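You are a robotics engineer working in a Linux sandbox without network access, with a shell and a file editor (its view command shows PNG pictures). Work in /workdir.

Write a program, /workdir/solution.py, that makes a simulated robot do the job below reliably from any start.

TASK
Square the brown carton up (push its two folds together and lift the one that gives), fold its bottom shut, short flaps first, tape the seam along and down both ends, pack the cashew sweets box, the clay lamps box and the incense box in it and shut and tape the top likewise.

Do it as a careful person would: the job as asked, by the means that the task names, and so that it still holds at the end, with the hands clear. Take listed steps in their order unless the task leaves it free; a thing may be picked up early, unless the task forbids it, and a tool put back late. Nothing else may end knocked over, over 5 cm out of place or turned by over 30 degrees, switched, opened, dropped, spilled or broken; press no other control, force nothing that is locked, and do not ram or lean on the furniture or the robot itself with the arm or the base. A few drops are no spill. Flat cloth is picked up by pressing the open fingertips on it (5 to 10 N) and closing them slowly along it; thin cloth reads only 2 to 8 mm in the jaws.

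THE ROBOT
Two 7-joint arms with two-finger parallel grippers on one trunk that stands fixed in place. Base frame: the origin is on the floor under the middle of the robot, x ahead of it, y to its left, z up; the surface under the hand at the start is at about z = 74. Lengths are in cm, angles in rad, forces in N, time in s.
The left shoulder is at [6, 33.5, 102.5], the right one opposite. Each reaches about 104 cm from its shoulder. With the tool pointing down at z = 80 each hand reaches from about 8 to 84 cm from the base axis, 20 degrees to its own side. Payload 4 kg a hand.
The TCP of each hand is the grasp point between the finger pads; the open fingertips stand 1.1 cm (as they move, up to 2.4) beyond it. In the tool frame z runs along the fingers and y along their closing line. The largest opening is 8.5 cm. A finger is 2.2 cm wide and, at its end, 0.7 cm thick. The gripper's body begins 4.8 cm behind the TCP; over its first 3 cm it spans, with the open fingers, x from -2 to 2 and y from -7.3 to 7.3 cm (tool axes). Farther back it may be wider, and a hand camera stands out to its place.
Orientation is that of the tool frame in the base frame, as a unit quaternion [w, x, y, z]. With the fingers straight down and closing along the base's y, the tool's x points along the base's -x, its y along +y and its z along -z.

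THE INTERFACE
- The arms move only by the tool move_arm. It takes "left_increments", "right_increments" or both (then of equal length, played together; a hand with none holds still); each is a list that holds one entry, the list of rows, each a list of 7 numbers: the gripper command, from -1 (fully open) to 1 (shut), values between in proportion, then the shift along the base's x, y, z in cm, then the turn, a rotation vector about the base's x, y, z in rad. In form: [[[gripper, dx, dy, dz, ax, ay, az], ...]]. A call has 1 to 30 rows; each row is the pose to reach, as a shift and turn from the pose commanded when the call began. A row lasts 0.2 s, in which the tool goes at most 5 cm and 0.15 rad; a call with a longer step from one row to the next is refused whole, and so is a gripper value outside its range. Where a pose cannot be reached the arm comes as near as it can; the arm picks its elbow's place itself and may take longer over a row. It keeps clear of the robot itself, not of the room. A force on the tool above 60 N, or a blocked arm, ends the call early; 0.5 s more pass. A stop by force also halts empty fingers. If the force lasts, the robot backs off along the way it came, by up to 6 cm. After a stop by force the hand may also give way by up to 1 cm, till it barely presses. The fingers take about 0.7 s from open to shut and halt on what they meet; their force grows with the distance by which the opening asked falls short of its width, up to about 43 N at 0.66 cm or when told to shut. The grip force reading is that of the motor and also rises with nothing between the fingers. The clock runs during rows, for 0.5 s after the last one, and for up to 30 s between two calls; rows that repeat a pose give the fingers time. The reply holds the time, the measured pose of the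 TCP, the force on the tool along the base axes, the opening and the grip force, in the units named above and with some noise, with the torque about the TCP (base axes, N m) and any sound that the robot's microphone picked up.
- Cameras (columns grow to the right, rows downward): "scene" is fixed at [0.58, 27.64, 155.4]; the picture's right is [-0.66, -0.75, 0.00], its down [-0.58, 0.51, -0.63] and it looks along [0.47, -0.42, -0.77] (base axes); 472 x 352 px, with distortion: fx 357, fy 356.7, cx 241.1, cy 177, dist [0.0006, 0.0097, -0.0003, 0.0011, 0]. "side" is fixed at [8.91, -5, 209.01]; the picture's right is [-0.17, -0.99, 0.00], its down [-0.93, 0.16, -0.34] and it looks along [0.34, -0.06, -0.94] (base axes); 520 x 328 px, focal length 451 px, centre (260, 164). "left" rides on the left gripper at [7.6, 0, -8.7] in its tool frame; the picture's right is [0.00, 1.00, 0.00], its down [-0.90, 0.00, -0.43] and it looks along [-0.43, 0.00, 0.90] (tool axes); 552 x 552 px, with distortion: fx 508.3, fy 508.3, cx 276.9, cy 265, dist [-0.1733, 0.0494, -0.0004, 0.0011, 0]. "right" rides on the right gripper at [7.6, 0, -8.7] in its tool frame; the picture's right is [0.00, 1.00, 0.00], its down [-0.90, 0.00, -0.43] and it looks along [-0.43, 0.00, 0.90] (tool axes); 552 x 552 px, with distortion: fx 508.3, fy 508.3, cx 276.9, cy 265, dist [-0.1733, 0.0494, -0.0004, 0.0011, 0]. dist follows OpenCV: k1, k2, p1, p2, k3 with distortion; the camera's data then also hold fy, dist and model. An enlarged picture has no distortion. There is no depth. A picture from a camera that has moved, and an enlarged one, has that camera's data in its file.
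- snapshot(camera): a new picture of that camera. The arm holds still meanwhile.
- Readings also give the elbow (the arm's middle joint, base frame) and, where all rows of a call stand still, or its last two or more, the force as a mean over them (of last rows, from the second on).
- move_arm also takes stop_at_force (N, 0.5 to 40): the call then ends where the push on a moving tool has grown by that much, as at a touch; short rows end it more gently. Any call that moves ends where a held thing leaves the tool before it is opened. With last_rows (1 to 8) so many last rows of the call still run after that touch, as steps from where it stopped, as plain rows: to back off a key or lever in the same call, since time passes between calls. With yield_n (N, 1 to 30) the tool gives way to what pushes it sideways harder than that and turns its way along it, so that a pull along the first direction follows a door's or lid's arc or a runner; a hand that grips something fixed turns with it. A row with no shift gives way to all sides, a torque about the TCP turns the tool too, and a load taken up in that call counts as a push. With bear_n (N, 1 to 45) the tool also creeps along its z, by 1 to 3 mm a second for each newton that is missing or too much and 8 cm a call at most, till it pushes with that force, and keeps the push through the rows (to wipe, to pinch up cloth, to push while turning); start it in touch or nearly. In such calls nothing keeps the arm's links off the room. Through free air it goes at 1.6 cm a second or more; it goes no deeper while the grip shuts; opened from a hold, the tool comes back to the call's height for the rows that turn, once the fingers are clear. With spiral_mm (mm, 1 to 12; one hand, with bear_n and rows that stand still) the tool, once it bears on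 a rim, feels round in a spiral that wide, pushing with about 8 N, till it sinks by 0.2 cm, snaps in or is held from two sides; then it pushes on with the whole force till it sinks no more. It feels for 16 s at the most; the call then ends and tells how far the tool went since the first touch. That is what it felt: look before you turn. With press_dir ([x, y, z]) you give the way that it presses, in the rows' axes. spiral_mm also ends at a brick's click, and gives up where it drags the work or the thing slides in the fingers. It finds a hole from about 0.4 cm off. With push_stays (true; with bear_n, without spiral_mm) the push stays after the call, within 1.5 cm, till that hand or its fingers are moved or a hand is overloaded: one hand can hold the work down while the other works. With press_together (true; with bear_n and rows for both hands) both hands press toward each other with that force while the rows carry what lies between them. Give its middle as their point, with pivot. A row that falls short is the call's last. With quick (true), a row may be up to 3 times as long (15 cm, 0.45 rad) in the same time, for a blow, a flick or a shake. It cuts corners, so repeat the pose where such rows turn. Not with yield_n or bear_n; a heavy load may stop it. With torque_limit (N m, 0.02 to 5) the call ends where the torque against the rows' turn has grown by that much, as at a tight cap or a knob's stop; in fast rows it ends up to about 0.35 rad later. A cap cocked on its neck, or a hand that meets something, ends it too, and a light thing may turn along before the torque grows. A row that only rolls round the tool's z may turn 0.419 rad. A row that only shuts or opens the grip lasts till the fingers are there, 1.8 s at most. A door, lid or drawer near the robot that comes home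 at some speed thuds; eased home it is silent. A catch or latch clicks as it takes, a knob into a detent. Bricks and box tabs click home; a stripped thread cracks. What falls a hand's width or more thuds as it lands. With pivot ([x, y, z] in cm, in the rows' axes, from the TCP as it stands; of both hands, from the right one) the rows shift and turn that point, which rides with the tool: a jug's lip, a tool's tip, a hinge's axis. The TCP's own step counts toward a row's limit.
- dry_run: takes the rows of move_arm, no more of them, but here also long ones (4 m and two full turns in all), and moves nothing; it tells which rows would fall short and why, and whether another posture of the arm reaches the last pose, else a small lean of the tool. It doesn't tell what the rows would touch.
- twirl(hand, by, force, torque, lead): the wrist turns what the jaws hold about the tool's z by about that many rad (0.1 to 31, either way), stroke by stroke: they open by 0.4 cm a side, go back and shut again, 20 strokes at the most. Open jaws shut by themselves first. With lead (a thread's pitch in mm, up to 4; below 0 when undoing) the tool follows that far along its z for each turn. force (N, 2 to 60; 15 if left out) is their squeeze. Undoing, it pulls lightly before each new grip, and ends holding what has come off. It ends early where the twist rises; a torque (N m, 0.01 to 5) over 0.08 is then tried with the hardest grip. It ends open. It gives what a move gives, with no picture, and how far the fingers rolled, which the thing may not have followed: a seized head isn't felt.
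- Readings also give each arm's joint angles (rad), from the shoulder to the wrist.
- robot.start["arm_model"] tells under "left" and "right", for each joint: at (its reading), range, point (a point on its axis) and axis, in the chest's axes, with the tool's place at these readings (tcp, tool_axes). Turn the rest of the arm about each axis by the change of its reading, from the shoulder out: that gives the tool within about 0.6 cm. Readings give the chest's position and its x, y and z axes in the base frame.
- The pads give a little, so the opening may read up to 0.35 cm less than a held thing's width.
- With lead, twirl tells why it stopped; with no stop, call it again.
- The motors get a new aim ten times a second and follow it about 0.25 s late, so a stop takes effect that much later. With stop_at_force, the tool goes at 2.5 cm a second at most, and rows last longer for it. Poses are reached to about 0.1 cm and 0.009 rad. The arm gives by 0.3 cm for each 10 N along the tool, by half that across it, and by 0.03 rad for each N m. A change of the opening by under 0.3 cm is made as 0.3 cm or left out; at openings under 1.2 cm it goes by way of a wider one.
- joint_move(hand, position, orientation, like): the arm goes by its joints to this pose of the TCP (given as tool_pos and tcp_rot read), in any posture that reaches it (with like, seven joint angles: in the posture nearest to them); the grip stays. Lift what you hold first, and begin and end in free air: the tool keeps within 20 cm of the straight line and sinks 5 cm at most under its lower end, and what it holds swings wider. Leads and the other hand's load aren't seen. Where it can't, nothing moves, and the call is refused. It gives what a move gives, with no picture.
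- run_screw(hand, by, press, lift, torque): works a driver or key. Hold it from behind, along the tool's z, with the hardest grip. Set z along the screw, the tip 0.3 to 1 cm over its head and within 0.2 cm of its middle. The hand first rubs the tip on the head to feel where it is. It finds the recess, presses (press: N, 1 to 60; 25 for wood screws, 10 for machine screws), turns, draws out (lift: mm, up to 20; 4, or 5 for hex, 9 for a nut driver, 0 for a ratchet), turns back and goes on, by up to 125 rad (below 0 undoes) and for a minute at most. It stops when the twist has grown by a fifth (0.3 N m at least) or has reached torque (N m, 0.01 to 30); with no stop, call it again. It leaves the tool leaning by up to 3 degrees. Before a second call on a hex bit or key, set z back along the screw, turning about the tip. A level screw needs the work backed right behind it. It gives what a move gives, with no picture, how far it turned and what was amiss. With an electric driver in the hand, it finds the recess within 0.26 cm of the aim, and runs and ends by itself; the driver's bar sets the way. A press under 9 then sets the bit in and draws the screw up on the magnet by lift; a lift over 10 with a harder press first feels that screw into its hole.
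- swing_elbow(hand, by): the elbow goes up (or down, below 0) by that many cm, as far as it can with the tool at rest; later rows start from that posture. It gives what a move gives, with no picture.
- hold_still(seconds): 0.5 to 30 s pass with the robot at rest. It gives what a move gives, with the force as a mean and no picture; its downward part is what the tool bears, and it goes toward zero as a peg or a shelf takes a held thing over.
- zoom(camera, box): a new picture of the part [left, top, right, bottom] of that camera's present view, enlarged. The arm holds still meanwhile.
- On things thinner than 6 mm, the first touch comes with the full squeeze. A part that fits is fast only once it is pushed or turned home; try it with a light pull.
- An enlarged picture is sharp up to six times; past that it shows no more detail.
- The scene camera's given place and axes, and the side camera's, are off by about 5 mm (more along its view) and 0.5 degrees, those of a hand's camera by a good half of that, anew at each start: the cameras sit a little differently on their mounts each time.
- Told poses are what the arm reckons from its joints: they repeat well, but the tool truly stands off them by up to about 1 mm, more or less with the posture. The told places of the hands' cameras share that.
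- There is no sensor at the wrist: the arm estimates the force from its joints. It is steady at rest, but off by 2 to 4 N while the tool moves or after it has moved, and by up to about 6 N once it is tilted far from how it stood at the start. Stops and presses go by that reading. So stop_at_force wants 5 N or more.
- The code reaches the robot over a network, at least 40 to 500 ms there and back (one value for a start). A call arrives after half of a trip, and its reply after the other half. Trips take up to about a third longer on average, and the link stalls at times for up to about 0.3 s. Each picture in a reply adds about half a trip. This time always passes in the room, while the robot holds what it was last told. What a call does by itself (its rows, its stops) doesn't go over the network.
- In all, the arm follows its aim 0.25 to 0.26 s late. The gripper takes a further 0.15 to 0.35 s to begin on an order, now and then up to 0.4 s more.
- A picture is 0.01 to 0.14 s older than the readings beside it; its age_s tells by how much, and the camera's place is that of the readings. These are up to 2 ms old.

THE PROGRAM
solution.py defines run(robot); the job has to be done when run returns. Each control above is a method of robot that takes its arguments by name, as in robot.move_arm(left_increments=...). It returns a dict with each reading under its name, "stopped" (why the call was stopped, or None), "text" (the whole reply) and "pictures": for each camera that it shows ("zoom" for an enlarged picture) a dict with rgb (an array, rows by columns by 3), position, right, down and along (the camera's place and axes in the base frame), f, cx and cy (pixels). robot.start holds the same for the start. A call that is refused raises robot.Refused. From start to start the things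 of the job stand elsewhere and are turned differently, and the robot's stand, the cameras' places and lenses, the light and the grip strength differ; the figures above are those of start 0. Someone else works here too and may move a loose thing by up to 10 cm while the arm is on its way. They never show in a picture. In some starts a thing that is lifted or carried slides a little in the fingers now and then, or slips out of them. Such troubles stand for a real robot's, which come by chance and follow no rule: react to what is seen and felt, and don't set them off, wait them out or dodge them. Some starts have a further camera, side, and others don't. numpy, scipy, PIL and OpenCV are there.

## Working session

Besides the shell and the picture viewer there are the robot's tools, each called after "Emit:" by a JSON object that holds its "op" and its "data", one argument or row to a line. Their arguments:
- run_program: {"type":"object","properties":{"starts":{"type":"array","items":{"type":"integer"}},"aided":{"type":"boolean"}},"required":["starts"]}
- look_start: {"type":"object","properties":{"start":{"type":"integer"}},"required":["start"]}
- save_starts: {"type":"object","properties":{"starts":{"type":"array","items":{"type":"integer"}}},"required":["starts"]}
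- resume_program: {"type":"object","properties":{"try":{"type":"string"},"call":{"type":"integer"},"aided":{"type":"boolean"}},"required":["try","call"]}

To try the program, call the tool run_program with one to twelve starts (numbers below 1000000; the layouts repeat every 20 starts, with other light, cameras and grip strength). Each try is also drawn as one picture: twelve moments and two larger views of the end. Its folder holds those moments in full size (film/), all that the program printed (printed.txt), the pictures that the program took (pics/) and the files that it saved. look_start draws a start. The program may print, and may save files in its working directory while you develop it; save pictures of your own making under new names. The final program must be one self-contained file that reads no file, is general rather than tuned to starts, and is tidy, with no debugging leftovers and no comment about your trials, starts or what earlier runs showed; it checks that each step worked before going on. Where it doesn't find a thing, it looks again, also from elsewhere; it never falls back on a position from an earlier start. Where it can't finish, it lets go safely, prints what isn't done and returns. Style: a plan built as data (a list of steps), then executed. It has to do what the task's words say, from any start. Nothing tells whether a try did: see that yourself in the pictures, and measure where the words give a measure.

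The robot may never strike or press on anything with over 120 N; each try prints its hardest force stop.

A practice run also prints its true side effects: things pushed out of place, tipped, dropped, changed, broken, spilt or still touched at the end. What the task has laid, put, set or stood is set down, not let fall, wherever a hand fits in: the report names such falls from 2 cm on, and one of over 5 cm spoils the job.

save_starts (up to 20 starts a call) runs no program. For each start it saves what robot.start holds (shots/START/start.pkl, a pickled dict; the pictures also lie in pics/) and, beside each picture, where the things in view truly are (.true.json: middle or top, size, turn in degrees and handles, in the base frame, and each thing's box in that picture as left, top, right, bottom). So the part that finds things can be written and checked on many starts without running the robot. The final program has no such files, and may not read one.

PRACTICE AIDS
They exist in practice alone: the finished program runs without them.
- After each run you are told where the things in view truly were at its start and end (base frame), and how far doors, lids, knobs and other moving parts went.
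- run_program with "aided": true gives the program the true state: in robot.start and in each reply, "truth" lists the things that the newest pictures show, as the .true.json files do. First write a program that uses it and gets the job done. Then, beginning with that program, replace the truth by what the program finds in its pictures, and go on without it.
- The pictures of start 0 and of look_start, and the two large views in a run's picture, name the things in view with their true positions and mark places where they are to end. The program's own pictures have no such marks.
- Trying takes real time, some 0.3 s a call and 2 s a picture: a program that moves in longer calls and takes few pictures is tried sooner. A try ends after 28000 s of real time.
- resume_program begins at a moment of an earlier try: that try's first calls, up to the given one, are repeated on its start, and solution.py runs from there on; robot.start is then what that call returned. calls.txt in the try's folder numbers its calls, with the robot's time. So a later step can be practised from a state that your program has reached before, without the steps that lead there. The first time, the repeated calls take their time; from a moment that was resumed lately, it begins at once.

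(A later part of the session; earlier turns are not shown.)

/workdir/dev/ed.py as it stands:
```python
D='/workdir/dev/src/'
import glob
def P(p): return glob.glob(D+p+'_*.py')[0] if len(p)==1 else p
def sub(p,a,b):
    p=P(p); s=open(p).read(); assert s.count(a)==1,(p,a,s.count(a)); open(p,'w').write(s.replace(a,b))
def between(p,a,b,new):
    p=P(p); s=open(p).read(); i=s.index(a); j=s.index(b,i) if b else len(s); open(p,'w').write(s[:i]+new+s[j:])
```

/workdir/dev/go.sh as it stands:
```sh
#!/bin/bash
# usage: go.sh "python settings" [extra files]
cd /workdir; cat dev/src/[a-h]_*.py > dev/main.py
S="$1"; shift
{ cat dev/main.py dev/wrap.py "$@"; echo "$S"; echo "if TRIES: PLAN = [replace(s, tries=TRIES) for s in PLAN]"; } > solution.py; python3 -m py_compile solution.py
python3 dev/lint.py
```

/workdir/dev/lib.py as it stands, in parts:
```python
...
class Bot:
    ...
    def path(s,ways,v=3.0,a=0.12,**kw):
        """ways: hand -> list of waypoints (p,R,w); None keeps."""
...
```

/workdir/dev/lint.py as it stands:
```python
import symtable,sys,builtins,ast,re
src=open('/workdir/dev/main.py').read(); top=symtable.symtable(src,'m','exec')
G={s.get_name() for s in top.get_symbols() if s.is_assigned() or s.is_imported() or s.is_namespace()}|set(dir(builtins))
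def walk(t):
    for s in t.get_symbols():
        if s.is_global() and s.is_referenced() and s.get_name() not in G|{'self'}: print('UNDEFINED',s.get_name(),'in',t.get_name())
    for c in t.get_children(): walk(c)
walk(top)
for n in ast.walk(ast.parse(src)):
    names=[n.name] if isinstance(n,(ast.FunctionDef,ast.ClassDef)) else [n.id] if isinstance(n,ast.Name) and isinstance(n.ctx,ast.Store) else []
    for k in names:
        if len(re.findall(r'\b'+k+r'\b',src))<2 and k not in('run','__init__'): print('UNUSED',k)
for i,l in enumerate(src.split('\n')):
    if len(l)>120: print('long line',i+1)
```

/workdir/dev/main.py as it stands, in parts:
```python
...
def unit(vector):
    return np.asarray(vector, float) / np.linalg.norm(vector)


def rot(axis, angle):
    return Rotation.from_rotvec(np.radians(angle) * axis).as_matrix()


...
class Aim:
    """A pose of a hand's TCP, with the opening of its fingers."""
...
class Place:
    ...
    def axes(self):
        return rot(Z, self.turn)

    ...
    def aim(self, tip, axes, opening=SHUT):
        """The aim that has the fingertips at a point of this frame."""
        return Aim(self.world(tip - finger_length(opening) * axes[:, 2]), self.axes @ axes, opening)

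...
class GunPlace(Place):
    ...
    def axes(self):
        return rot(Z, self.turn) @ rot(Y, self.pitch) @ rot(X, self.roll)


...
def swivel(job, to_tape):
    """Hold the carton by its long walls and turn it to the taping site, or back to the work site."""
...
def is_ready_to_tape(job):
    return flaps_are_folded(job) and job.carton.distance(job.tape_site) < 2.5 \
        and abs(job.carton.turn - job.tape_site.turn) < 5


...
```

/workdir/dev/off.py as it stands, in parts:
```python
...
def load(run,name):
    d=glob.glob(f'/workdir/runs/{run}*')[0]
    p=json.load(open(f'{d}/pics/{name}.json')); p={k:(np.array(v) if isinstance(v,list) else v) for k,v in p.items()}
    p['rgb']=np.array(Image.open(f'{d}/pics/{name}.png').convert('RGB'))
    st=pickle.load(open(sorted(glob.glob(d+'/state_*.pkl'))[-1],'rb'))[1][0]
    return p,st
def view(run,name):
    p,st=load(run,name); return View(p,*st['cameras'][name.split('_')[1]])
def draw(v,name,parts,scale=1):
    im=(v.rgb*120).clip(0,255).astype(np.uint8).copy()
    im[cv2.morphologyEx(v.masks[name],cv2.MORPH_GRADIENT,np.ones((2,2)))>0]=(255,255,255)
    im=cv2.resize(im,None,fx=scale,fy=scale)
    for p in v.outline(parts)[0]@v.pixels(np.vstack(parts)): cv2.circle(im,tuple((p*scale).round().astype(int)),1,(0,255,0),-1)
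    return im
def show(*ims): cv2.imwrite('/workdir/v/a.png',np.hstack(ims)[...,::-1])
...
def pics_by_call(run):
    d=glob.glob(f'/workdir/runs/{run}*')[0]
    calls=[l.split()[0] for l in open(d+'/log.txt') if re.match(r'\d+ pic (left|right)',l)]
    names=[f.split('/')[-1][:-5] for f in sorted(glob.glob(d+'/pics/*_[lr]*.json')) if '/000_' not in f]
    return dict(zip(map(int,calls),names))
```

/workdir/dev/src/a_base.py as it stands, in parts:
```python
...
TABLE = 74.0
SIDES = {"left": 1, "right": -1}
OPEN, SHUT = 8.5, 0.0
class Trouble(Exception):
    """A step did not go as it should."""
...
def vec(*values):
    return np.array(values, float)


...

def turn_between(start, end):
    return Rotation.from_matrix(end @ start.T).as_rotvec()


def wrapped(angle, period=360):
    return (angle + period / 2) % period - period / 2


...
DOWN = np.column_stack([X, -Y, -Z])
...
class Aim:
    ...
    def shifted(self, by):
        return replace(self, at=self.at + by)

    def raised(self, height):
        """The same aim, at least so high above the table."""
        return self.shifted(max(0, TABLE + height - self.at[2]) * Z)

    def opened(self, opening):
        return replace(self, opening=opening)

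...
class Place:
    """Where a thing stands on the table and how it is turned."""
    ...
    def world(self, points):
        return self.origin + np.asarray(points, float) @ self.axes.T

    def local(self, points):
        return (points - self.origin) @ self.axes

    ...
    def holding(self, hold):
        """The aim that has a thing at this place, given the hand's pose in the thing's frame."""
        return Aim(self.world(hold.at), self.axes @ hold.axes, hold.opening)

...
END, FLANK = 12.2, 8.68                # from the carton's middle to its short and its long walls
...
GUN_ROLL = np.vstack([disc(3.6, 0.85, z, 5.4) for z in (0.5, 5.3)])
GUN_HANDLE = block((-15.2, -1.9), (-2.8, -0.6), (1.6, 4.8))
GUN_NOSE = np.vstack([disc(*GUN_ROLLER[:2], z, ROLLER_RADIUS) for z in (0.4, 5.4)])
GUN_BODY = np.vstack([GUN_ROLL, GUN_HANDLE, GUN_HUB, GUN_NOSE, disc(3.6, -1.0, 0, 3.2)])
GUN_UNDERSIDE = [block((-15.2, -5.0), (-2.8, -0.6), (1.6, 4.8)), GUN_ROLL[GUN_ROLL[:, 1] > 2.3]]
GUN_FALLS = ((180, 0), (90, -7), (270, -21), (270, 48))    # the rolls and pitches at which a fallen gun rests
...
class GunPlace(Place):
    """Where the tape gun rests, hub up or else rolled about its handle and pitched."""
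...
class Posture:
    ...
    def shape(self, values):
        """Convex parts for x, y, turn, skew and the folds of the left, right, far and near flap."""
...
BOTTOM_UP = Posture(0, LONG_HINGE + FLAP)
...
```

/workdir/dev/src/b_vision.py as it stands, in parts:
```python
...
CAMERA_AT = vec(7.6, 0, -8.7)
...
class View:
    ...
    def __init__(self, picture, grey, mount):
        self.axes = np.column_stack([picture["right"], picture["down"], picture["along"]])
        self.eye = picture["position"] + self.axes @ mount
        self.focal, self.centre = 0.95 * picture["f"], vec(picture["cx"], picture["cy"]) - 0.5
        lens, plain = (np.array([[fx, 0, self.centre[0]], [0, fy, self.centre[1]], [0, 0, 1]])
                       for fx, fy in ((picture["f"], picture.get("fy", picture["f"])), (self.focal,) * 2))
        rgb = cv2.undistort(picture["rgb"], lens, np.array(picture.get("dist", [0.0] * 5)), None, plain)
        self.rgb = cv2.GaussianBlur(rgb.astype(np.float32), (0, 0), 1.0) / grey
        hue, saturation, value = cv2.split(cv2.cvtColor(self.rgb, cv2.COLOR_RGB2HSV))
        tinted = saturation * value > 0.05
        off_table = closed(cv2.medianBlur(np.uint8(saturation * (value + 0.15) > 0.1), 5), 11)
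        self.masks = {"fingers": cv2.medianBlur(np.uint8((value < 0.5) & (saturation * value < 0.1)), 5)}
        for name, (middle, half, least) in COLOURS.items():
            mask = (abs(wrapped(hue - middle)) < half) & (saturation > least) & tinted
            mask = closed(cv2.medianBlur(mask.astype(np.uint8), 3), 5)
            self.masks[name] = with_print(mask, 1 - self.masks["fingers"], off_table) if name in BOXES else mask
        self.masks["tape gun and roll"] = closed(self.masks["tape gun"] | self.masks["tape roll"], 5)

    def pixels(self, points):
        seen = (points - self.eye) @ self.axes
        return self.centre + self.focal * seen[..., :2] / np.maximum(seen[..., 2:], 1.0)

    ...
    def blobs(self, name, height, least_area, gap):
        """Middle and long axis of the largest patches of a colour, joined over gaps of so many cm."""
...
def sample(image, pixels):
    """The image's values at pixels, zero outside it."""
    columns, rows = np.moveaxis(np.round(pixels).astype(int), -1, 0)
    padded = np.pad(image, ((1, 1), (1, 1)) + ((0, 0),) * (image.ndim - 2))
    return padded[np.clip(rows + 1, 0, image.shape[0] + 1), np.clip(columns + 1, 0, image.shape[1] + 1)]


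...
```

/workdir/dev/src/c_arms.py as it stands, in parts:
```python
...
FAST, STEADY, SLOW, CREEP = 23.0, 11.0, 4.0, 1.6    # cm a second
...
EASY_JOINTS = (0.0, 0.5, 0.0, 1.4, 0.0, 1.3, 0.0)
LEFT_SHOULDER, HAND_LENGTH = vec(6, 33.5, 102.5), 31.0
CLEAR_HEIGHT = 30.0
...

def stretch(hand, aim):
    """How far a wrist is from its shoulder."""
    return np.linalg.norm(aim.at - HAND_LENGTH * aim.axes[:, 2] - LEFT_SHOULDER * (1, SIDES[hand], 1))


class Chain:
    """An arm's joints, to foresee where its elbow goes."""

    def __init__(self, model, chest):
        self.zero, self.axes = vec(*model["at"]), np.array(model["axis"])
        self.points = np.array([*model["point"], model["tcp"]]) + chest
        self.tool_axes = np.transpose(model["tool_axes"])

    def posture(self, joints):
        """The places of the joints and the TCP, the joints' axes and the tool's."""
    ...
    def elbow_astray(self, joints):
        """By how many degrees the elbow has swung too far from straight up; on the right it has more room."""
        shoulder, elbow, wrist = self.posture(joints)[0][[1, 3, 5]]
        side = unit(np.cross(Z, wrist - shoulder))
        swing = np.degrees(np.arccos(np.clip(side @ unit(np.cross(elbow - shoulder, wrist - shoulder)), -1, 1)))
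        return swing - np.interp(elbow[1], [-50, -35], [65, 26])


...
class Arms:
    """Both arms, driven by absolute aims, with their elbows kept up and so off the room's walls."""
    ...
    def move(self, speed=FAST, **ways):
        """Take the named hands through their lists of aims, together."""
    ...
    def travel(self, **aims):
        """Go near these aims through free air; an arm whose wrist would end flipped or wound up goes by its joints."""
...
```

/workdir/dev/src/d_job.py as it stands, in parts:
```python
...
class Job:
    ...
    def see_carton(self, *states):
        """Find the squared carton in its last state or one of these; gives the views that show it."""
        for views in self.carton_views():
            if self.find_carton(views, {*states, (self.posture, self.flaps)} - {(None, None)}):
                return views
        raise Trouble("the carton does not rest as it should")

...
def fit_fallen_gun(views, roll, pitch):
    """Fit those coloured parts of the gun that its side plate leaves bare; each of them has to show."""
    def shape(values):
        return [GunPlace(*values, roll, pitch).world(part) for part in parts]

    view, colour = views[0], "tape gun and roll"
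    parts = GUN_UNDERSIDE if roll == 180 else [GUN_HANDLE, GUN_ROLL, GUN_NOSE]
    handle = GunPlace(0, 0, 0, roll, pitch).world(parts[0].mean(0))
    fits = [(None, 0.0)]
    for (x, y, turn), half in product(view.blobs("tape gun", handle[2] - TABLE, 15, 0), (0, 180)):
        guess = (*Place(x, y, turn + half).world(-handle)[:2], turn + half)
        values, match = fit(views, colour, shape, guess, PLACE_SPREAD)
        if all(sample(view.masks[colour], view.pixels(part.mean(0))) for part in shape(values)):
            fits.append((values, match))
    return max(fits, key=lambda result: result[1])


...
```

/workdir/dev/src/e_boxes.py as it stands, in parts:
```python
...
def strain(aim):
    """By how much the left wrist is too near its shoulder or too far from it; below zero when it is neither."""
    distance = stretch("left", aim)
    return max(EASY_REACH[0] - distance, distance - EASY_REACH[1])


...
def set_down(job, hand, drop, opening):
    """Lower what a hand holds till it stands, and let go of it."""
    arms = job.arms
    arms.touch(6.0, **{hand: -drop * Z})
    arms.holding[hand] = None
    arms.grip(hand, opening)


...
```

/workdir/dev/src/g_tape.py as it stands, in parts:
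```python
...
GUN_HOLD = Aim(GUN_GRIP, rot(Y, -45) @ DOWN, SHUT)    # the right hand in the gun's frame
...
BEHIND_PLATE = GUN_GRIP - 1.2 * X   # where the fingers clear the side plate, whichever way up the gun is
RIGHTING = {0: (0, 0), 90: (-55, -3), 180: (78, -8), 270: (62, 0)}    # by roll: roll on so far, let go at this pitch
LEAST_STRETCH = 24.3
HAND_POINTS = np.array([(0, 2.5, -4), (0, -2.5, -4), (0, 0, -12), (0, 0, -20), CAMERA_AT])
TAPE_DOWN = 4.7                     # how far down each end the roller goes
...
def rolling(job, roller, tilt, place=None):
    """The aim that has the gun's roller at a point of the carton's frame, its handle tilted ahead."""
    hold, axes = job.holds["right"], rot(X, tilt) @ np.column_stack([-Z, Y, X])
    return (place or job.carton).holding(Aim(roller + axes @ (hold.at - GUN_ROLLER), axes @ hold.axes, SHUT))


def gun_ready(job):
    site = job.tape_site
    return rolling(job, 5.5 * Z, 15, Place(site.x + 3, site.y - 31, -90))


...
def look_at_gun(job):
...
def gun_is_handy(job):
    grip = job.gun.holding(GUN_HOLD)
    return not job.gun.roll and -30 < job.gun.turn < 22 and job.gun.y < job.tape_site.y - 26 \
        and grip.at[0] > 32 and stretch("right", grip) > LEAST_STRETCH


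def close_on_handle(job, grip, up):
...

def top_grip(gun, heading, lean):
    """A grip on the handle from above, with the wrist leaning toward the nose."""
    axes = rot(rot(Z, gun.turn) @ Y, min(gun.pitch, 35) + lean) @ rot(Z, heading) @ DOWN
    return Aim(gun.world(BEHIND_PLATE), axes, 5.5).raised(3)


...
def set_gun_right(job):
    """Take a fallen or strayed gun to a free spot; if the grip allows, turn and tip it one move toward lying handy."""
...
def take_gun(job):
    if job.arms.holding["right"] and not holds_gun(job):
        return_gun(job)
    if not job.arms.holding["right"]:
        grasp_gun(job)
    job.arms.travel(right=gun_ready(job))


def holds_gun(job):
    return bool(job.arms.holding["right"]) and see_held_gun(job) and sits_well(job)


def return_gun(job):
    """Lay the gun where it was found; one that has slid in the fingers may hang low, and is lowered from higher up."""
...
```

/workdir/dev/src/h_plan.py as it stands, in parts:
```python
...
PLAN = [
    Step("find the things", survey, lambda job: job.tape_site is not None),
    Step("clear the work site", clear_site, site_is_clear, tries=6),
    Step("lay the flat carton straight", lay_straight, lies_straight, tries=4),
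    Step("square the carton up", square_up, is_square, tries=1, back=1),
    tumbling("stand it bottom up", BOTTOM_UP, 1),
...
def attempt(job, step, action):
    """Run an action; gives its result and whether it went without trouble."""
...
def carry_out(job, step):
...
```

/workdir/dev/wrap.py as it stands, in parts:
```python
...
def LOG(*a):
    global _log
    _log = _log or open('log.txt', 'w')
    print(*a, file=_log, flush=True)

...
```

```bash
cd /workdir; cat > /tmp/e.py <<'EOF'
import sys; sys.path.insert(0,'/workdir/dev')
from ed import *
between('g','def grasp_gun','    grip, job.holds["right"] = job.gun.holding(GUN_HOLD)','''def lay_gun_handy(job):
    for _ in range(7):
        look_at_gun(job)
        if gun_is_handy(job):
            return
        set_gun_right(job)
    raise Trouble("the tape gun does not come to lie hub up")


def grasp_gun(job):
    arms = job.arms
    lay_gun_handy(job)
''')
between('g','def take_gun','def holds_gun','''def take_gun(job):
    """Get the gun ready; one that has been in hand already may have shifted the carton."""
    arms = job.arms
    if arms.holding["right"] and not (holds_gun(job) and is_ready_to_tape(job)):
        return_gun(job)
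    if job.gun_home and not arms.holding["right"] and not is_ready_to_tape(job):
        lay_gun_handy(job)
        job.see_carton()
        swivel(job, to_tape=True)
    if not arms.holding["right"]:
        grasp_gun(job)
    arms.travel(right=gun_ready(job))


''')
EOF
python3 /tmp/e.py; cat > dev/p_drop.py <<'EOF'

_count = [None]
_logged_play = Arms._play
def _dropping(self, rows, **o):
    if _count[0] is not None and self.holding['right'] and 'right' in rows[0] and not o:
        k = _count[0]; _count[0] -= len(rows)
        if k < len(rows):
            _count[0] = None
            rows = (rows + rows[-1:] * 3)[:k + 3]
            rows = [{**r, 'right': r['right'].opened(3.4)} if i >= k else r for i, r in enumerate(rows)]
            self.holding['right'] = None
            _logged_play(self, rows); LOG('   DROPPED')
            raise Trouble('drop')
    return _logged_play(self, rows, **o)
Arms._play = _dropping
def near_end(job):
    job.see_carton(); top = job.posture.top
    job.arms.move(right=[rolling(job, vec(0, -17.6, top), 40)])
    _count[0] = _rng.integers(1, 6)
    job.arms.move(right=[gun_ready(job)])
def probe(job):
    global _rng
    _rng = np.random.default_rng(SEED)
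    for n in range(CYCLES):
        kind = n % 3; t = job.robot.clock
        LOG(f'== 7 cycle {n}')
        if kind == 0:
            if job.arms.holding['right']: carry_out(job, _P9)
            _count[0] = _rng.integers(8, 22)
            ok = carry_out(job, _P7)
        elif kind == 1:
            attempt(job, _P7, near_end); attempt(job, _P7, back_off); ok = carry_out(job, _P7)
        else:
            _count[0] = _rng.integers(0, 14)
            ok = carry_out(job, _P9)
        print('cycle', n, ok, round(job.robot.clock - t))
        if not ok: raise RuntimeError
_P7, _P9 = PLAN[7], PLAN[9]
for _k in (7, 20): PLAN[_k] = replace(PLAN[_k], act=probe, worked=lambda job: True)
EOF
ls runs/052_start27/state* runs/051_start37/state* runs/052_start25/state* | tr '\n' ' ' | sed 's/runs.05._start//g; s/state_//g; s/.pkl//g'; dev/go.sh "RESUME=('052_start27',112); LAST=7; SEED=1; CYCLES=9" dev/p_drop.py
```

```text
37/007 37/041 37/056 37/076 37/086 37/106 37/116 37/126 37/160 37/168 37/183 37/186 37/196 37/206 37/221 37/232 37/246 25/008 25/042 25/053 25/075 25/084 25/103 25/113 25/123 25/155 25/163 25/171 25/175 25/187 25/196 25/210 25/218 25/232 25/246 25/270 25/281 25/291 25/324 25/332 25/340 25/344 27/006 27/040 27/051 27/073 27/083 27/102 27/112 27/123 27/158 
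```

Emit:
{"op": "resume_program", "data": {
  "try": "052_start27",
  "call": 112,
  "aided": true
}}

```text
start 27: the program ran to its end; ended at 616 s after 206 calls; force stops 0; side effects: none; picture: runs/053_start27/film.png
truly, at the start (base frame, cm): brown carton middle [43.9, -15.2, 74.2], turned -85.0 degrees; cashew sweets box middle [32.3, 13.5, 75.7], turned -102.0 degrees; brown carton inside top [39.5, -15.6, 82.8], turned -85.0 degrees; clay lamps box middle [43.6, 14.7, 75.9], turned -98.0 degrees; incense box middle [58.7, 16.4, 75.2], turned -18.0 degrees; brown carton back wall middle [45.4, -32.2, 75.2], turned to 178.0 degrees (shut 90.0, open 0.0); brown carton back top flap middle [54.7, -31.4, 75.2], turned to 0.0 degrees (shut 90.0, open 0.0); brown carton right wall middle [45.7, -35.7, 74.5], turned to 2.0 degrees (shut 90.0, open 0.0); brown carton right top flap middle [54.6, -34.9, 74.5], turned to -0.0 degrees (shut 90.0, open 0.0); brown carton back bottom flap middle [36.0, -33.0, 75.2], turned to 0.0 degrees (shut 90.0, open 0.0); brown carton front top flap middle [53.2, -14.4, 74.2], turned to 0.0 degrees (shut 90.0, open 0.0); brown carton left wall middle [43.6, -11.7, 74.9], turned to 2.0 degrees (shut 90.0, open 0.0); brown carton left top flap middle [52.6, -11.0, 74.9], turned to 0.0 degrees (shut 90.0, open 0.0); brown carton right bottom flap middle [36.7, -36.4, 74.5], turned to -0.0 degrees (shut 90.0, open 0.0); brown carton front bottom flap middle [34.5, -16.1, 74.2], turned to 0.0 degrees (shut 90.0, open 0.0); brown carton left bottom flap middle [34.6, -12.5, 74.9], turned to 0.0 degrees (shut 90.0, open 0.0)
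truly, at the end (base frame, cm): brown carton middle [42.1, -10.8, 87.6], turned -146.0 degrees; cashew sweets box middle [42.8, 40.0, 75.7], turned 0.0 degrees; brown carton inside top [46.9, -18.0, 92.1], turned -146.0 degrees; clay lamps box middle [44.3, 25.0, 75.9], turned -90.0 degrees; incense box middle [59.4, 20.5, 75.2], turned 0.0 degrees; brown carton front bottom flap middle [43.9, -13.6, 95.5], turned to 50.5 degrees (shut 90.0, open 0.0); red tape gun middle [47.0, -48.5, 78.9], turned 176.0 degrees; brown carton left bottom flap middle [53.5, -13.6, 92.5], turned to 87.3 degrees (shut 90.0, open 0.0); brown carton back bottom flap middle [49.9, -22.5, 95.5], turned to 49.0 degrees (shut 90.0, open 0.0); brown carton back wall middle [51.7, -25.2, 87.6], turned to 90.0 degrees (shut 90.0, open 0.0); brown carton left wall middle [57.0, -11.2, 87.6], turned to 90.0 degrees (shut 90.0, open 0.0); brown carton right bottom flap middle [40.4, -22.4, 92.5], turned to 87.4 degrees (shut 90.0, open 0.0); brown carton right wall middle [36.8, -24.8, 87.6], turned to 90.0 degrees (shut 90.0, open 0.0); brown carton back top flap middle [51.7, -25.2, 78.3], turned to 0.9 degrees (shut 90.0, open 0.0); carton leaflet middle [79.1, -30.3, 87.3], turned -97.0 degrees; brown carton left top flap middle [57.0, -11.2, 78.7], turned to -0.0 degrees (shut 90.0, open 0.0)
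truly, parts that move: brown carton back wall turns from 90 (shut) to 0 (open) degrees: 178 at the start, 45.8 to 178 on the way, 90 at the end; brown carton back top flap turns from 90 (shut) to 0 (open) degrees: 0 at the start, -0.1 to 2.9 on the way, 0.9 at the end; brown carton right wall turns from 90 (shut) to 0 (open) degrees: 2 at the start, 2 to 134.2 on the way, 90 at the end; brown carton right top flap turns from 90 (shut) to 0 (open) degrees: -0 at the start, -0 to -0 on the way, -0 at the end; brown carton back bottom flap turns from 90 (shut) to 0 (open) degrees: 0 at the start, -1.5 to 90.3 on the way, 49 at the end; brown carton front top flap turns from 90 (shut) to 0 (open) degrees: 0 at the start, -0.3 to 1.1 on the way, 0.5 at the end; brown carton left wall turns from 90 (shut) to 0 (open) degrees: 2 at the start, 2 to 134.2 on the way, 90 at the end; brown carton left top flap turns from 90 (shut) to 0 (open) degrees: 0 at the start, 0 to 0 on the way, -0 at the end
take the tape gun for the bottom: drop
cycle 0 True 376
take the tape gun for the bottom: drop
cycle 1 True 113
put the tape gun back after the bottom: drop
cycle 2 True 60
take the tape gun for the bottom: drop
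take the tape gun for the bottom: the right hand cannot reach
take the tape gun for the bottom: the right hand cannot reach
take the tape gun for the bottom: the right hand cannot reach
take the tape gun for the bottom: the right hand cannot reach
cycle 3 False 67
Traceback (most recent call last):
  File "solution.py", line 1835, in run
    ok = carry_out(job, step)
  File "solution.py", line 1647, in carry_out
    if not attempt(job, step, step.act)[1]:
           ~~~~~~~^^^^^^^^^^^^^^^^^^^^^
  File "solution.py", line 1639, in attempt
    return action(job), True
           ~~~~~~^^^^^
  File "solution.py", line 1887, in probe
    if not ok: raise RuntimeError
               ^^^^^^^^^^^^^^^^^^
RuntimeError

FAILED step 7 take the tape gun for the bottom at call 318, 615.5 s
```

```bash
cd /workdir; cat > dev/lgun.sh <<'EOF'
#!/bin/bash
# gun story of a run
f=$(ls -d /workdir/runs/$1* | head -1)/log.txt
awk '/^== /{print; next} /DROPPED/{print "  drop after " p} /^[0-9]+ [0-9]+s/{p=$1" "$2" "$3" "$4; if($0~/out of reach|blocked|above 60|REFUSED/){s=$0; sub(/\|[^?!]*/,"",s); print "  " substr(s,1,170)}; if($3~/swivel/&&!sw){print "  swivel"; sw=1}} /find_gun/{s=$3" "$4" "$5; k=$4; gsub(/\.[0-9]/,"",k); if(k!=l)print "    " s; l=k; sw=0}' $f | sed 's/F([^)]*)w[0-9.]*//; s/True //'
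EOF
chmod +x dev/lgun.sh; dev/lgun.sh 053
```

```text
== 7 take the tape gun for the bottom
== 7 cycle 0
    (43.9,-55.5,10.4)0,0 err(0.04,0.15,0.4)
  drop after 123 253s _dropping:1862 R(45.6,-52.9,95.2)
    False  
    (35.7,-50.0,-4.9)270,-21 err(-0.08,-2.93,0.1)
    False  
    (35.7,-50.1,-4.9)270,-21 err(-0.13,-2.97,0.1)
    False  
    (50.7,-59.5,-4.1)270,-21 err(-0.29,-2.80,0.9)
    (48.5,-60.6,-6.4)0,0 err(-0.01,0.14,0.6)
== 7 cycle 1
  drop after 191 381s _dropping:1862 R(45.0,-47.1,101.1)
    False  
    (44.3,-42.9,177.2)270,-21 err(0.13,3.15,1.2)
    (44.3,-43.2,177.9)270,-21 err(0.06,2.94,1.9)
  203 401s _dropping:1864 R(53.5,-50.0,103.7) ?rq(-0.2,0.9,0.3,0.7,-0.1,2.0,0.4)e(37,-40,130) ! right hand out of reach, approached as far as the arm can: row 
  209 413s _dropping:1864 R(57.0,-62.6,80.8) ?rq(-0.4,1.4,0.3,0.1,-0.0,2.1,0.5)e(44,-50,108) ! right hand out of reach, approached as far as the arm can: row 
    False  
    (51.1,-59.3,-97.0)270,-21 err(-2.91,0.43,2.0)
    (48.3,-60.7,-9.1)0,0 err(0.06,0.05,-0.1)
== 7 cycle 2
  drop after 243 493s _dropping:1862 R(42.2,-57.0,91.4)
    (44.1,-65.0,23.0)0,0 err(-0.00,0.20,-0.0)
    (44.0,-65.1,22.8)0,0 err(-0.08,0.11,-0.2)
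    (50.9,-59.8,5.5)0,0 err(-0.00,0.15,0.5)
    (44.1,-55.3,10.3)0,0 err(-0.03,0.15,0.3)
== 7 cycle 3
  drop after 283 566s _dropping:1862 R(48.2,-49.4,98.7)
    False  
    (47.1,-45.3,177.1)270,-21 err(0.12,3.16,1.1)
  295 583s _dropping:1864 R(55.8,-52.0,103.6) ?rq(-0.3,0.9,0.1,0.6,0.1,2.1,0.4)e(37,-43,129) ! right hand out of reach, approached as far as the arm can: row 7
  302 593s _dropping:1864 R(55.6,-52.0,103.5) ?rq(-0.3,0.9,0.2,0.6,-0.0,2.1,0.4)e(38,-42,129) ! right hand out of reach, approached as far as the arm can: row
  309 603s _dropping:1864 R(55.6,-52.0,103.4) ?rq(-0.3,0.9,0.2,0.6,-0.0,2.0,0.4)e(38,-42,129) ! right hand out of reach, approached as far as the arm can: row 
  316 615s _dropping:1864 R(55.5,-51.9,103.5) ?rq(-0.3,0.9,0.2,0.6,-0.0,2.0,0.4)e(38,-42,129) ! right hand out of reach, approached as far as the arm can: row 
```

```bash
cd /workdir; sed -i "s|st=pickle.load(open(sorted(glob.glob(d+'/state_\*.pkl'))\[-1\],'rb'))\[1\]\[0\]|st=pickle.load(open(sorted(glob.glob('/workdir/runs/*_'+d.split('_')[-1]+'/state_*.pkl'))[-1],'rb'))[1][0]|" dev/off.py; grep -B6 "find_gun False" runs/053_start27/log.txt | grep "pic\|270, -21" | tr '\n' ' ' | sed 's/  */ /g'; echo; grep "270, -21" runs/053_start27/log.txt | awk '{print $NF}' | tr '\n' ' '
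```

```text
129 pic right fit fallen (270, -21) [ 35.33 -50.09 357.26] 0.56 131 pic right fit fallen (270, -21) [ 35.27 -49.91 356.79] 0.56 137 pic right fit fallen (270, -21) None 0.00 140 pic right fit fallen (270, -21) [ 35.28 -49.93 356.76] 0.56 164 pic right fit fallen (270, -21) None 0.00 198 pic right fit fallen (270, -21) None 0.00 215 pic right fit fallen (270, -21) [ 51.04 -59.34 263.23] 0.59 290 pic right fit fallen (270, -21) None 0.00 
0.56 0.56 0.74 0.00 0.56 0.77 0.00 0.78 0.00 0.76 0.75 0.59 0.68 0.00 0.76 0.76 0.78 0.75 0.77 
```

```bash
cd /workdir; cat > /tmp/a.py <<'EOF'
exec(open('/workdir/dev/off.py').read())
r='053_start27'; P=pics_by_call(r); ims=[]
for c,g in ((129,(35.7,-50,-4.9)),(164,(50.7,-59.5,-4.1)),(215,(51.1,-59.3,-97))):
    v=view(r,P[c]); g=GunPlace(*g,270,-21)
    ims.append(draw(v,'tape gun and roll',[g.world(p) for p in [GUN_HANDLE, GUN_ROLL,GUN_NOSE]])[:,60:500])
    print([vec(*b) for b in v.blobs('tape gun',3,15,0)])
show(*ims)
EOF
python3 /tmp/a.py
```

```text
[]
[array([ 27.72, -46.55, 164.26])]
[array([ 52.4 , -46.57, 175.88])]
```

View /workdir/v/a.png

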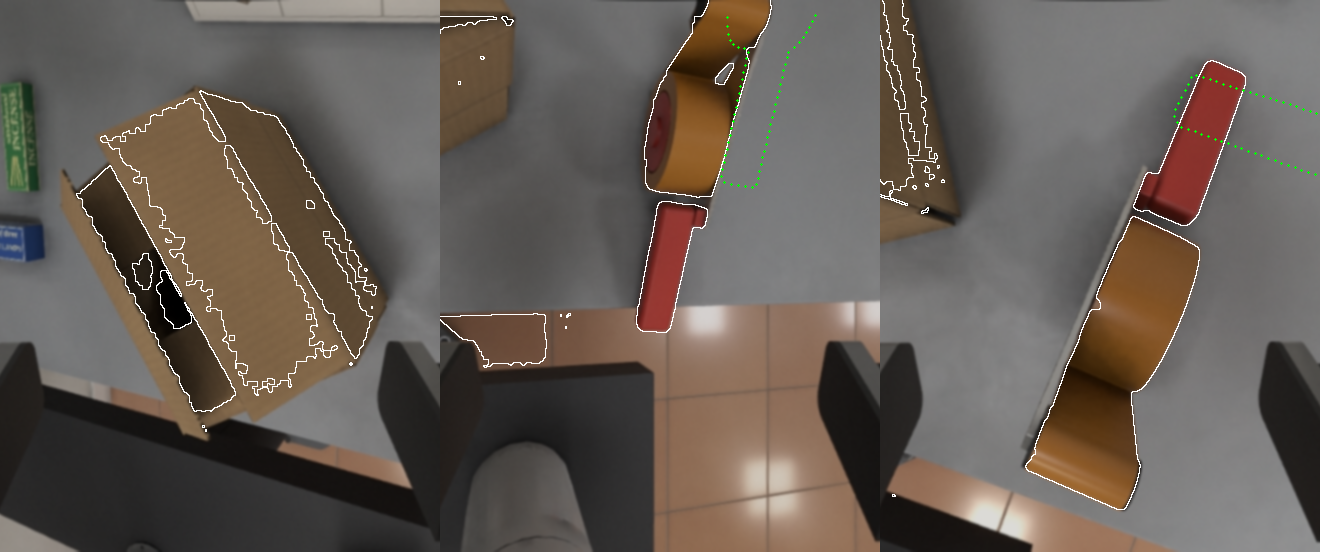

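```bash
cd /workdir; sed -i "s|return dict(zip(map(int,calls),names))|return dict(zip(map(int,calls),names[-len(calls):]))|" dev/off.py; cat > /tmp/e.py <<'EOF'
import sys; sys.path.insert(0,'/workdir/dev')
from ed import *
sub('a','''GUN_BODY =''','''GUN_TAPE = np.array([(x, y, z) for x, y in ((8.4, 3.35), (13.1, -5.6)) for z in (0.5, 5.3)])
GUN_BODY =''')
sub('d','[GUN_HANDLE, GUN_ROLL, GUN_NOSE]','[GUN_HANDLE, GUN_ROLL, GUN_TAPE, GUN_NOSE]')
EOF
python3 /tmp/e.py; dev/go.sh ""; cat > /tmp/a.py <<'EOF'
exec(open('/workdir/dev/off.py').read())
r='053_start27'; P=pics_by_call(r); ims=[]
for c,g in ((129,(35.7,-50,-4.9)),(164,(50.7,-59.5,-4.1)),(215,(51.1,-59.3,-97))):
    v=view(r,P[c]); g=GunPlace(*g,270,-21)
    ims.append(cv2.resize(draw(v,'tape gun and roll',[g.world(p) for p in [GUN_HANDLE, GUN_ROLL,GUN_TAPE,GUN_NOSE]]),(400,400)))
show(*ims)
for m in re.finditer(r'(\d+) pic right\n(?: +[fM].*\n){3} +fit fallen \(270, -21\).* (\S+)\n',open(f'runs/{r}/log.txt').read()):
    v=view(r,P[int(m[1])]); print(m[1],m[2],vec(*[fit_fallen_gun([v],*f)[1] for f in GUN_FALLS]),end='; ')
EOF
python3 /tmp/a.py
```

```text
129 0.56 [0.   0.   0.64 0.  ]; 131 0.56 [0.   0.   0.64 0.4 ]; 135 0.74 [0.   0.   0.83 0.3 ]; 137 0.00 [0.   0.62 0.   0.  ]; 140 0.56 [0.   0.   0.64 0.37]; 144 0.77 [0.   0.   0.86 0.3 ]; 164 0.00 [0.   0.52 0.   0.  ]; 166 0.78 [0.   0.88 0.93 0.56]; 198 0.00 [0. 0. 0. 0.]; 200 0.76 [0.   0.75 0.89 0.  ]; 202 0.75 [0.   0.53 0.88 0.  ]; 215 0.59 [0.   0.51 0.7  0.  ]; 217 0.68 [0.   0.54 0.76 0.43]; 290 0.00 [0.   0.63 0.   0.  ]; 292 0.76 [0.   0.   0.91 0.53]; 294 0.76 [0.   0.61 0.9  0.  ]; 301 0.78 [0.   0.59 0.92 0.  ]; 308 0.75 [0.   0.62 0.9  0.  ]; 315 0.77 [0.   0.62 0.92 0.  ]; 
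```

View /workdir/v/a.png

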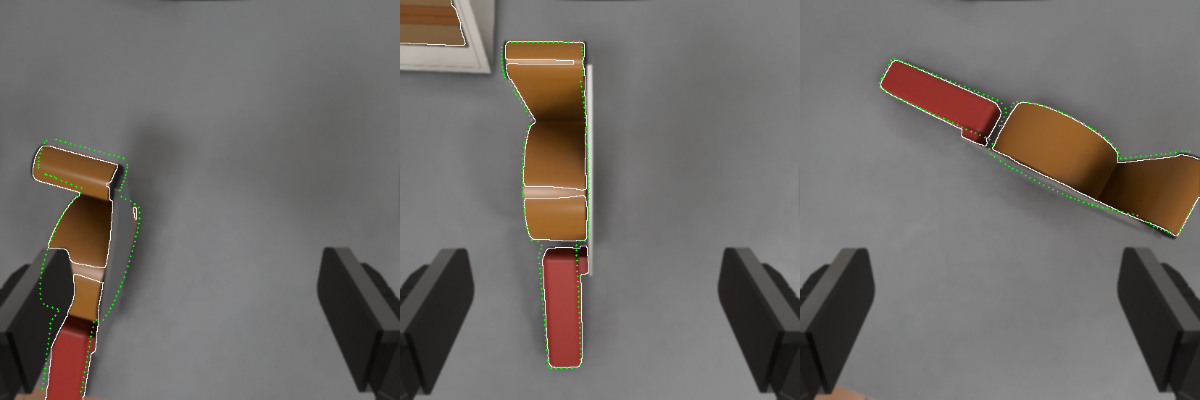

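```bash
cd /workdir; cat > /tmp/a.py <<'EOF'
exec(open('/workdir/dev/off.py').read())
np.set_printoptions(precision=1)
def bend(aim):
    line=aim.at-31*aim.axes[:,2]-vec(6,-33.5,102.5); d=np.linalg.norm(line)
    dip=np.degrees(np.arccos(np.clip((d*d+31.4**2-42.1**2)/(2*d*31.4),-1,1)))
    return np.arccos(rot(unit(np.cross(Z,line)),dip)@unit(line)@aim.axes[:,2]), np.degrees(np.arctan2(line[1],line[0]))
last=None
for h,q0,rows,q1 in pickle.load(open('/workdir/runs/053_start27/moves.pkl','rb')):
    a=Aim(*rows[-1],0); hd=np.degrees(np.arctan2(a.axes[1,0],a.axes[0,0]))
    if h=='right' and a.at[2]<100 and (last is None or abs(q1-last).max()>0.5): print(a.at,a.axes[:,2],f'hd {hd:.0f} bend {bend(a)[0]:.2f} az {bend(a)[1]:.0f}',q1); last=q1
EOF
python3 /tmp/a.py | sed -n 3,24p; grep -c "travel:5[34][0-9] " runs/053_start27/log.txt; grep -n "joint_move" dev/main.py; awk '{print $3}' runs/053_start27/log.txt | grep travel | sort | uniq -c
```

```text
[ 39.3 -58.   79.2] [ 0.7  0.1 -0.7] hd 10 bend 0.78 az -68 [-1.8  1.  -0.8  2.3  0.8 -0.1  0.6]
[ 41.8 -57.6  90.6] [ 0.2  0.  -1. ] hd 10 bend 0.71 az -41 [-1.4  0.6 -1.1  1.9  0.6  0.8  0.3]
[ 45.5 -52.9  95.2] [ 0.   0.5 -0.9] hd -38 bend 1.41 az -42 [-1.2  0.8 -0.9  1.4  0.1  1.3 -0.3]
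[ 28.  -49.8  86.2] [-0.1  0.  -1. ] hd 175 bend 0.67 az -34 [ 1.5 -0.8  1.6  2.3  0.9  1.1  2.6]
[ 44.9 -56.3  80.3] [-0.1  0.  -1. ] hd 175 bend 0.77 az -29 [ 1.9 -1.1  1.9  1.8  1.1  1.2  2.7]
[ 40.2 -59.5  85.1] [ 0.5 -0.  -0.9] hd -4 bend 0.40 az -54 [-1.3  0.5 -0.5  2.3 -1.2  0.2  2. ]
[ 44.6 -55.8  78.3] [ 0.5 -0.  -0.9] hd -4 bend 0.42 az -43 [-1.4  1.  -1.   2.3 -1.  -0.5  1.8]
[ 45.  -58.4  82.1] [ 0.4  0.8 -0.5] hd -24 bend 1.51 az -62 [-1.1  1.1 -0.1  1.4 -0.7  1.5  1.1]
[ 43.4 -61.7  89.2] [ 0.7 -0.1 -0.7] hd -7 bend 0.61 az -59 [-1.8  0.8 -1.1  2.3 -0.8 -0.2  1.7]
[ 45.9 -62.   90.6] [ 0.2 -0.  -1. ] hd -7 bend 0.72 az -40 [-0.5  0.5  0.3  1.8 -0.4  0.8  0.9]
[ 48.3 -49.5  98.7] [ 0.2  0.7 -0.7] hd -74 bend 1.58 az -46 [-0.6  0.7  0.4  1.4 -0.9  1.7 -0.3]
[ 55.2 -50.7  85.1] [-0.5  0.  -0.9] hd -2 bend 1.79 az -15 [-0.2  1.1  0.3  0.8 -0.1  1.8  0.3]
[ 57.1 -62.6  80.8] [-0.5 -0.  -0.9] hd 5 bend 1.93 az -22 [-0.4  1.4  0.3  0.1 -0.   2.1  0.5]
[ 55.1 -54.2  80.3] [-0.1 -0.5 -0.9] hd 81 bend 0.89 az -5 [0.  0.8 0.2 1.6 0.6 0.8 1.1]
[ 56.5 -53.1  85.1] [-0.1 -0.5 -0.9] hd -97 bend 0.98 az -4 [ 0.2  0.8  0.4  1.6  0.3  0.9 -1.8]
[ 45.  -58.4  82.1] [ 0.4  0.8 -0.5] hd -24 bend 1.51 az -62 [-0.9  1.1  0.4  1.4  2.1 -1.7 -1.9]
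[ 43.1 -61.5  89.2] [ 0.7 -0.1 -0.7] hd -9 bend 0.60 az -58 [-1.8  0.9 -1.3  2.3 -1.  -0.3  2. ]
[ 43.1 -61.5  79.2] [ 0.7 -0.1 -0.7] hd -9 bend 0.80 az -58 [-1.2  0.8 -0.2  2.4  0.8 -0.7  0.1]
[ 45.5 -61.9  90.6] [ 0.2 -0.  -1. ] hd -9 bend 0.70 az -40 [-1.3  0.6 -1.   1.8  0.6  0.8 -0. ]
[ 48.3 -49.4  98.7] [ 0.2  0.7 -0.7] hd -75 bend 1.58 az -46 [-1.3  0.8 -0.8  1.4 -0.2  1.4 -0.9]
[ 42.3 -57.   91.4] [ 0.2  0.1 -1. ] hd 4 bend 0.84 az -40 [-1.4  0.7 -1.1  1.8  0.5  0.9  0.2]
[ 37.1 -73.6  85.1] [ 0.2  0.1 -1. ] hd 23 bend 0.85 az -58 [-1.6  1.  -1.1  1.6  0.8  1.1  0.8]
3
546:                self._note(self.robot.joint_move(hand=hand, position=aim.raised(CLEAR_HEIGHT).at.tolist(),
      3 travel:545
```

```bash
cd /workdir; cat > /tmp/e.py <<'EOF'
import sys; sys.path.insert(0,'/workdir/dev')
from ed import *
sub('b','''self.masks["tape roll"], 5)''','''self.masks["tape roll"], 13)''')
sub('d','''        if all(sample(view.masks[colour], view.pixels(part.mean(0))) for part in shape(values)):
''','''        shares = [sample(view.masks[colour], view.pixels((part + part.mean(0)) / 2)).mean() for part in shape(values)]
        if min(shares) > 0.4:
''')
between('c','def stretch(','class Chain','''def to_wrist(hand, aim):
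    return aim.at - HAND_LENGTH * aim.axes[:, 2] - LEFT_SHOULDER * (1, SIDES[hand], 1)


def overreach(hand, aim):
    """By how many cm a wrist is too near its shoulder or too far, or tens of degrees too bent or twisted."""
    line = to_wrist(hand, aim)
    distance = np.linalg.norm(line)
    dip = angle_of((distance ** 2 + FOREARM ** 2 - UPPER_ARM ** 2) / (2 * distance * FOREARM))
    bend = angle_of(rot(unit(np.cross(Z, line)), dip) @ unit(line) @ aim.axes[:, 2])
    twist = angle_of(unit(line[:2]) @ unit(aim.axes[:2, 0]))
    return max(26.5 - distance, distance - 70, (bend - 105) / 10, (twist - 160) / 10)


''')
sub('c','LEFT_SHOULDER, HAND_LENGTH = vec(6, 33.5, 102.5), 31.0','LEFT_SHOULDER = vec(6, 33.5, 102.5)\nUPPER_ARM, FOREARM, HAND_LENGTH = 42.1, 31.4, 31.0')
sub('c','''np.degrees(np.arccos(np.clip(side @ unit(np.cross(elbow - shoulder, wrist - shoulder)), -1, 1)))''','''angle_of(side @ unit(np.cross(elbow - shoulder, wrist - shoulder)))''')
sub('a','''def turn_between''','''def angle_of(cosine):
    return np.degrees(np.arccos(np.clip(cosine, -1, 1)))


def turn_between''')
sub('e','stretch("left", aim)','np.linalg.norm(to_wrist("left", aim))')
sub('g','stretch("right", grip) > LEAST_STRETCH','np.linalg.norm(to_wrist("right", grip)) > 24.3')
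sub('g','LEAST_STRETCH = 24.3\n','GRIP_LEANS = (-10, 0, 12, -25, 25, -40, 40)    # of the wrist toward the nose of a fallen gun\n')
between('g','def top_grip','def lay_gun_handy','''def righting_moves(job):
    """Holds on a fallen or strayed gun, each with a way to a free spot; first those that also turn and tip it."""
    gun, spot = job.gun, replace(job.gun, x=job.tape_site.x + 4, y=job.tape_site.y - 42)
    roll, pitch = RIGHTING[gun.roll]
    turn = wrapped((-15 if roll > 0 else 5) - gun.turn)
    moves = [(turn, roll, pitch)] * (abs(turn) < 100) + [(share * turn, 0, gun.pitch) for share in (0.5, 0.25, 0)]
    for (turn, roll, pitch), lean, half in product(moves, GRIP_LEANS, (0, 180)):
        axes = rot(Z, gun.turn) @ rot(Y, min(gun.pitch, 35) + lean) @ rot(Z, half) @ DOWN
        grip = Aim(gun.world(BEHIND_PLATE), axes, SHUT).raised(3)
        turning = [replace(spot, turn=gun.turn + share * turn, roll=gun.roll + share * roll / 3) for share in (0.5, 1)]
        yield (Aim(gun.local(grip.at), gun.axes.T @ axes, SHUT),
               [gun, replace(gun, y=spot.y), *turning, replace(turning[1], roll=gun.roll + roll, pitch=pitch)])


def hindrance(job, hold, places):
    """By how much a move overtaxes the arm, or has the hand too near the table, the gun or the carton."""
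    way = [place.holding(hold) for place in places]
    points = np.array([aim.at + HAND_POINTS @ aim.axes.T for aim in way])
    from_carton = (abs(job.carton.local(points[0])) - (FLANK, END, job.posture.top + 4)).max(1).min()
    from_gun = np.linalg.norm(hold.at + hold.axes @ CAMERA_AT - GUN_BODY, axis=1).min()
    return max(0, 3.5 - from_gun, TABLE + 3.5 - points[..., 2].min(), (5 - from_carton) / 10,
               *(overreach("right", aim) for aim in way))


def set_gun_right(job):
    """Bring a fallen or strayed gun one move nearer to lying handy."""
    arms = job.arms
    hold, places = min(righting_moves(job), key=lambda move: hindrance(job, *move))
    grip = job.gun.holding(hold).opened(5.5)
    heading = wrapped(np.degrees(np.arctan2(grip.axes[1, 0], grip.axes[0, 0])) + 33) - 33
    beside = grip.shifted(4 * unit((grip.at - job.carton.origin) * (1, 1, 0)) - 8 * grip.axes[:, 2])
    arms.move(right=[replace(beside.raised(27), axes=rot(Z, share * heading) @ DOWN) for share in (0.5, 1)] + [beside])
    close_on_handle(job, grip, -grip.axes[:, 2])
    job.holds["right"] = hold
    arms.move(STEADY, right=[place.holding(hold).shifted(2.5 * Z) for place in places])
    set_down(job, "right", 3.1, 4.6)
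    job.gun, away = places[-2], arms.aims["right"].shifted(-6 * arms.aims["right"].axes[:, 2])
    arms.move(STEADY, right=[away, away.shifted(10 * Z)])


''')
EOF
python3 /tmp/e.py; dev/go.sh ""; cat > /tmp/a.py <<'EOF'
exec(open('/workdir/dev/off.py').read())
for r in ('053_start27',):
  P=pics_by_call(r)
  for m in re.finditer(r'(\d+) pic right\n(?: +[fM].*\n){3} +fit fallen \(270, -21\).* (\S+)\n',open(f'runs/{r}/log.txt').read()):
    v=view(r,P[int(m[1])]); print(m[1],*[round(100*fit_fallen_gun([v],*f)[1]) for f in GUN_FALLS],end='; ')
print()
class J: pass
j=J(); j.posture=BOTTOM_UP; rng=np.random.default_rng(0); C=Counter(); import time; t=time.time(); k=0
for n in range(300):
    sx=rng.choice([43,47,49]); j.tape_site=j.carton=Place(sx,-18,-55); f=[(0,0),*GUN_FALLS][n%5]
    g0=j.gun=GunPlace(rng.uniform(26,66),rng.uniform(-70,-38),rng.uniform(-180,180),*f); log=[]
    for it in range(8):
        if gun_is_handy(j): break
        hold,pl=min(righting_moves(j),key=lambda m:hindrance(j,*m)); h=hindrance(j,hold,pl); log.append(round(h,1)); k+=1
        e=pl[-1]; rest=astuple(j.gun)[3:] if e.roll==j.gun.roll else {90:(0,0),180:(270,-21),270:(0,0)}[j.gun.roll]
        j.gun=GunPlace(e.x,e.y,wrapped(e.turn),*rest)
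    C[f,it]+=1
    if it>5 or max(log+[0])>0.6: print(vec(*astuple(g0)).round(),sx,*log)
print(sorted(C.items()),(time.time()-t)/k)
EOF
python3 /tmp/a.py
```

```text
129 0 0 63 0; 131 0 0 65 39; 135 0 55 75 30; 137 0 62 81 40; 140 0 0 65 39; 144 0 59 77 31; 164 0 53 78 0; 166 0 79 92 59; 198 0 0 0 0; 200 0 65 83 39; 202 0 58 87 0; 215 0 53 67 0; 217 0 61 77 46; 290 0 62 74 26; 292 0 72 88 53; 294 0 59 90 35; 301 0 63 91 35; 308 0 62 89 37; 315 0 61 91 37; 
[ 29. -55. -26. 270. -21.] 49 0.7 0
[ 33. -48. -49. 270. -21.] 49 0.7 0
[ 39. -40. -10. 270. -21.] 47 0.7 0
[ 36. -44. -18. 270. -21.] 47 0.7 0
[ 27. -47. -37.   0.   0.] 49 0.9
[(((0, 0), 0), 3), (((0, 0), 1), 26), (((0, 0), 2), 31), (((90, -7), 1), 26), (((90, -7), 2), 34), (((180, 0), 2), 36), (((180, 0), 3), 24), (((270, -21), 1), 24), (((270, -21), 2), 36), (((270, 48), 1), 30), (((270, 48), 2), 30)] 0.036117116920650005
```

```bash
cd /workdir; sed -i 's/if not ok: raise RuntimeError/if not ok: return/; s/        print(.cycle., n, ok, round(job.robot.clock - t))/        print(n, ok, round(job.robot.clock - t))/' dev/p_drop.py; cat >> dev/p_drop.py <<'EOF'
_P7, _P9 = replace(_P7, name='7'), replace(_P9, name='9')
EOF
dev/go.sh "RESUME=('052_start27',112); LAST=7; SEED=2; CYCLES=12" dev/p_drop.py
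```

```text
(no output)
```

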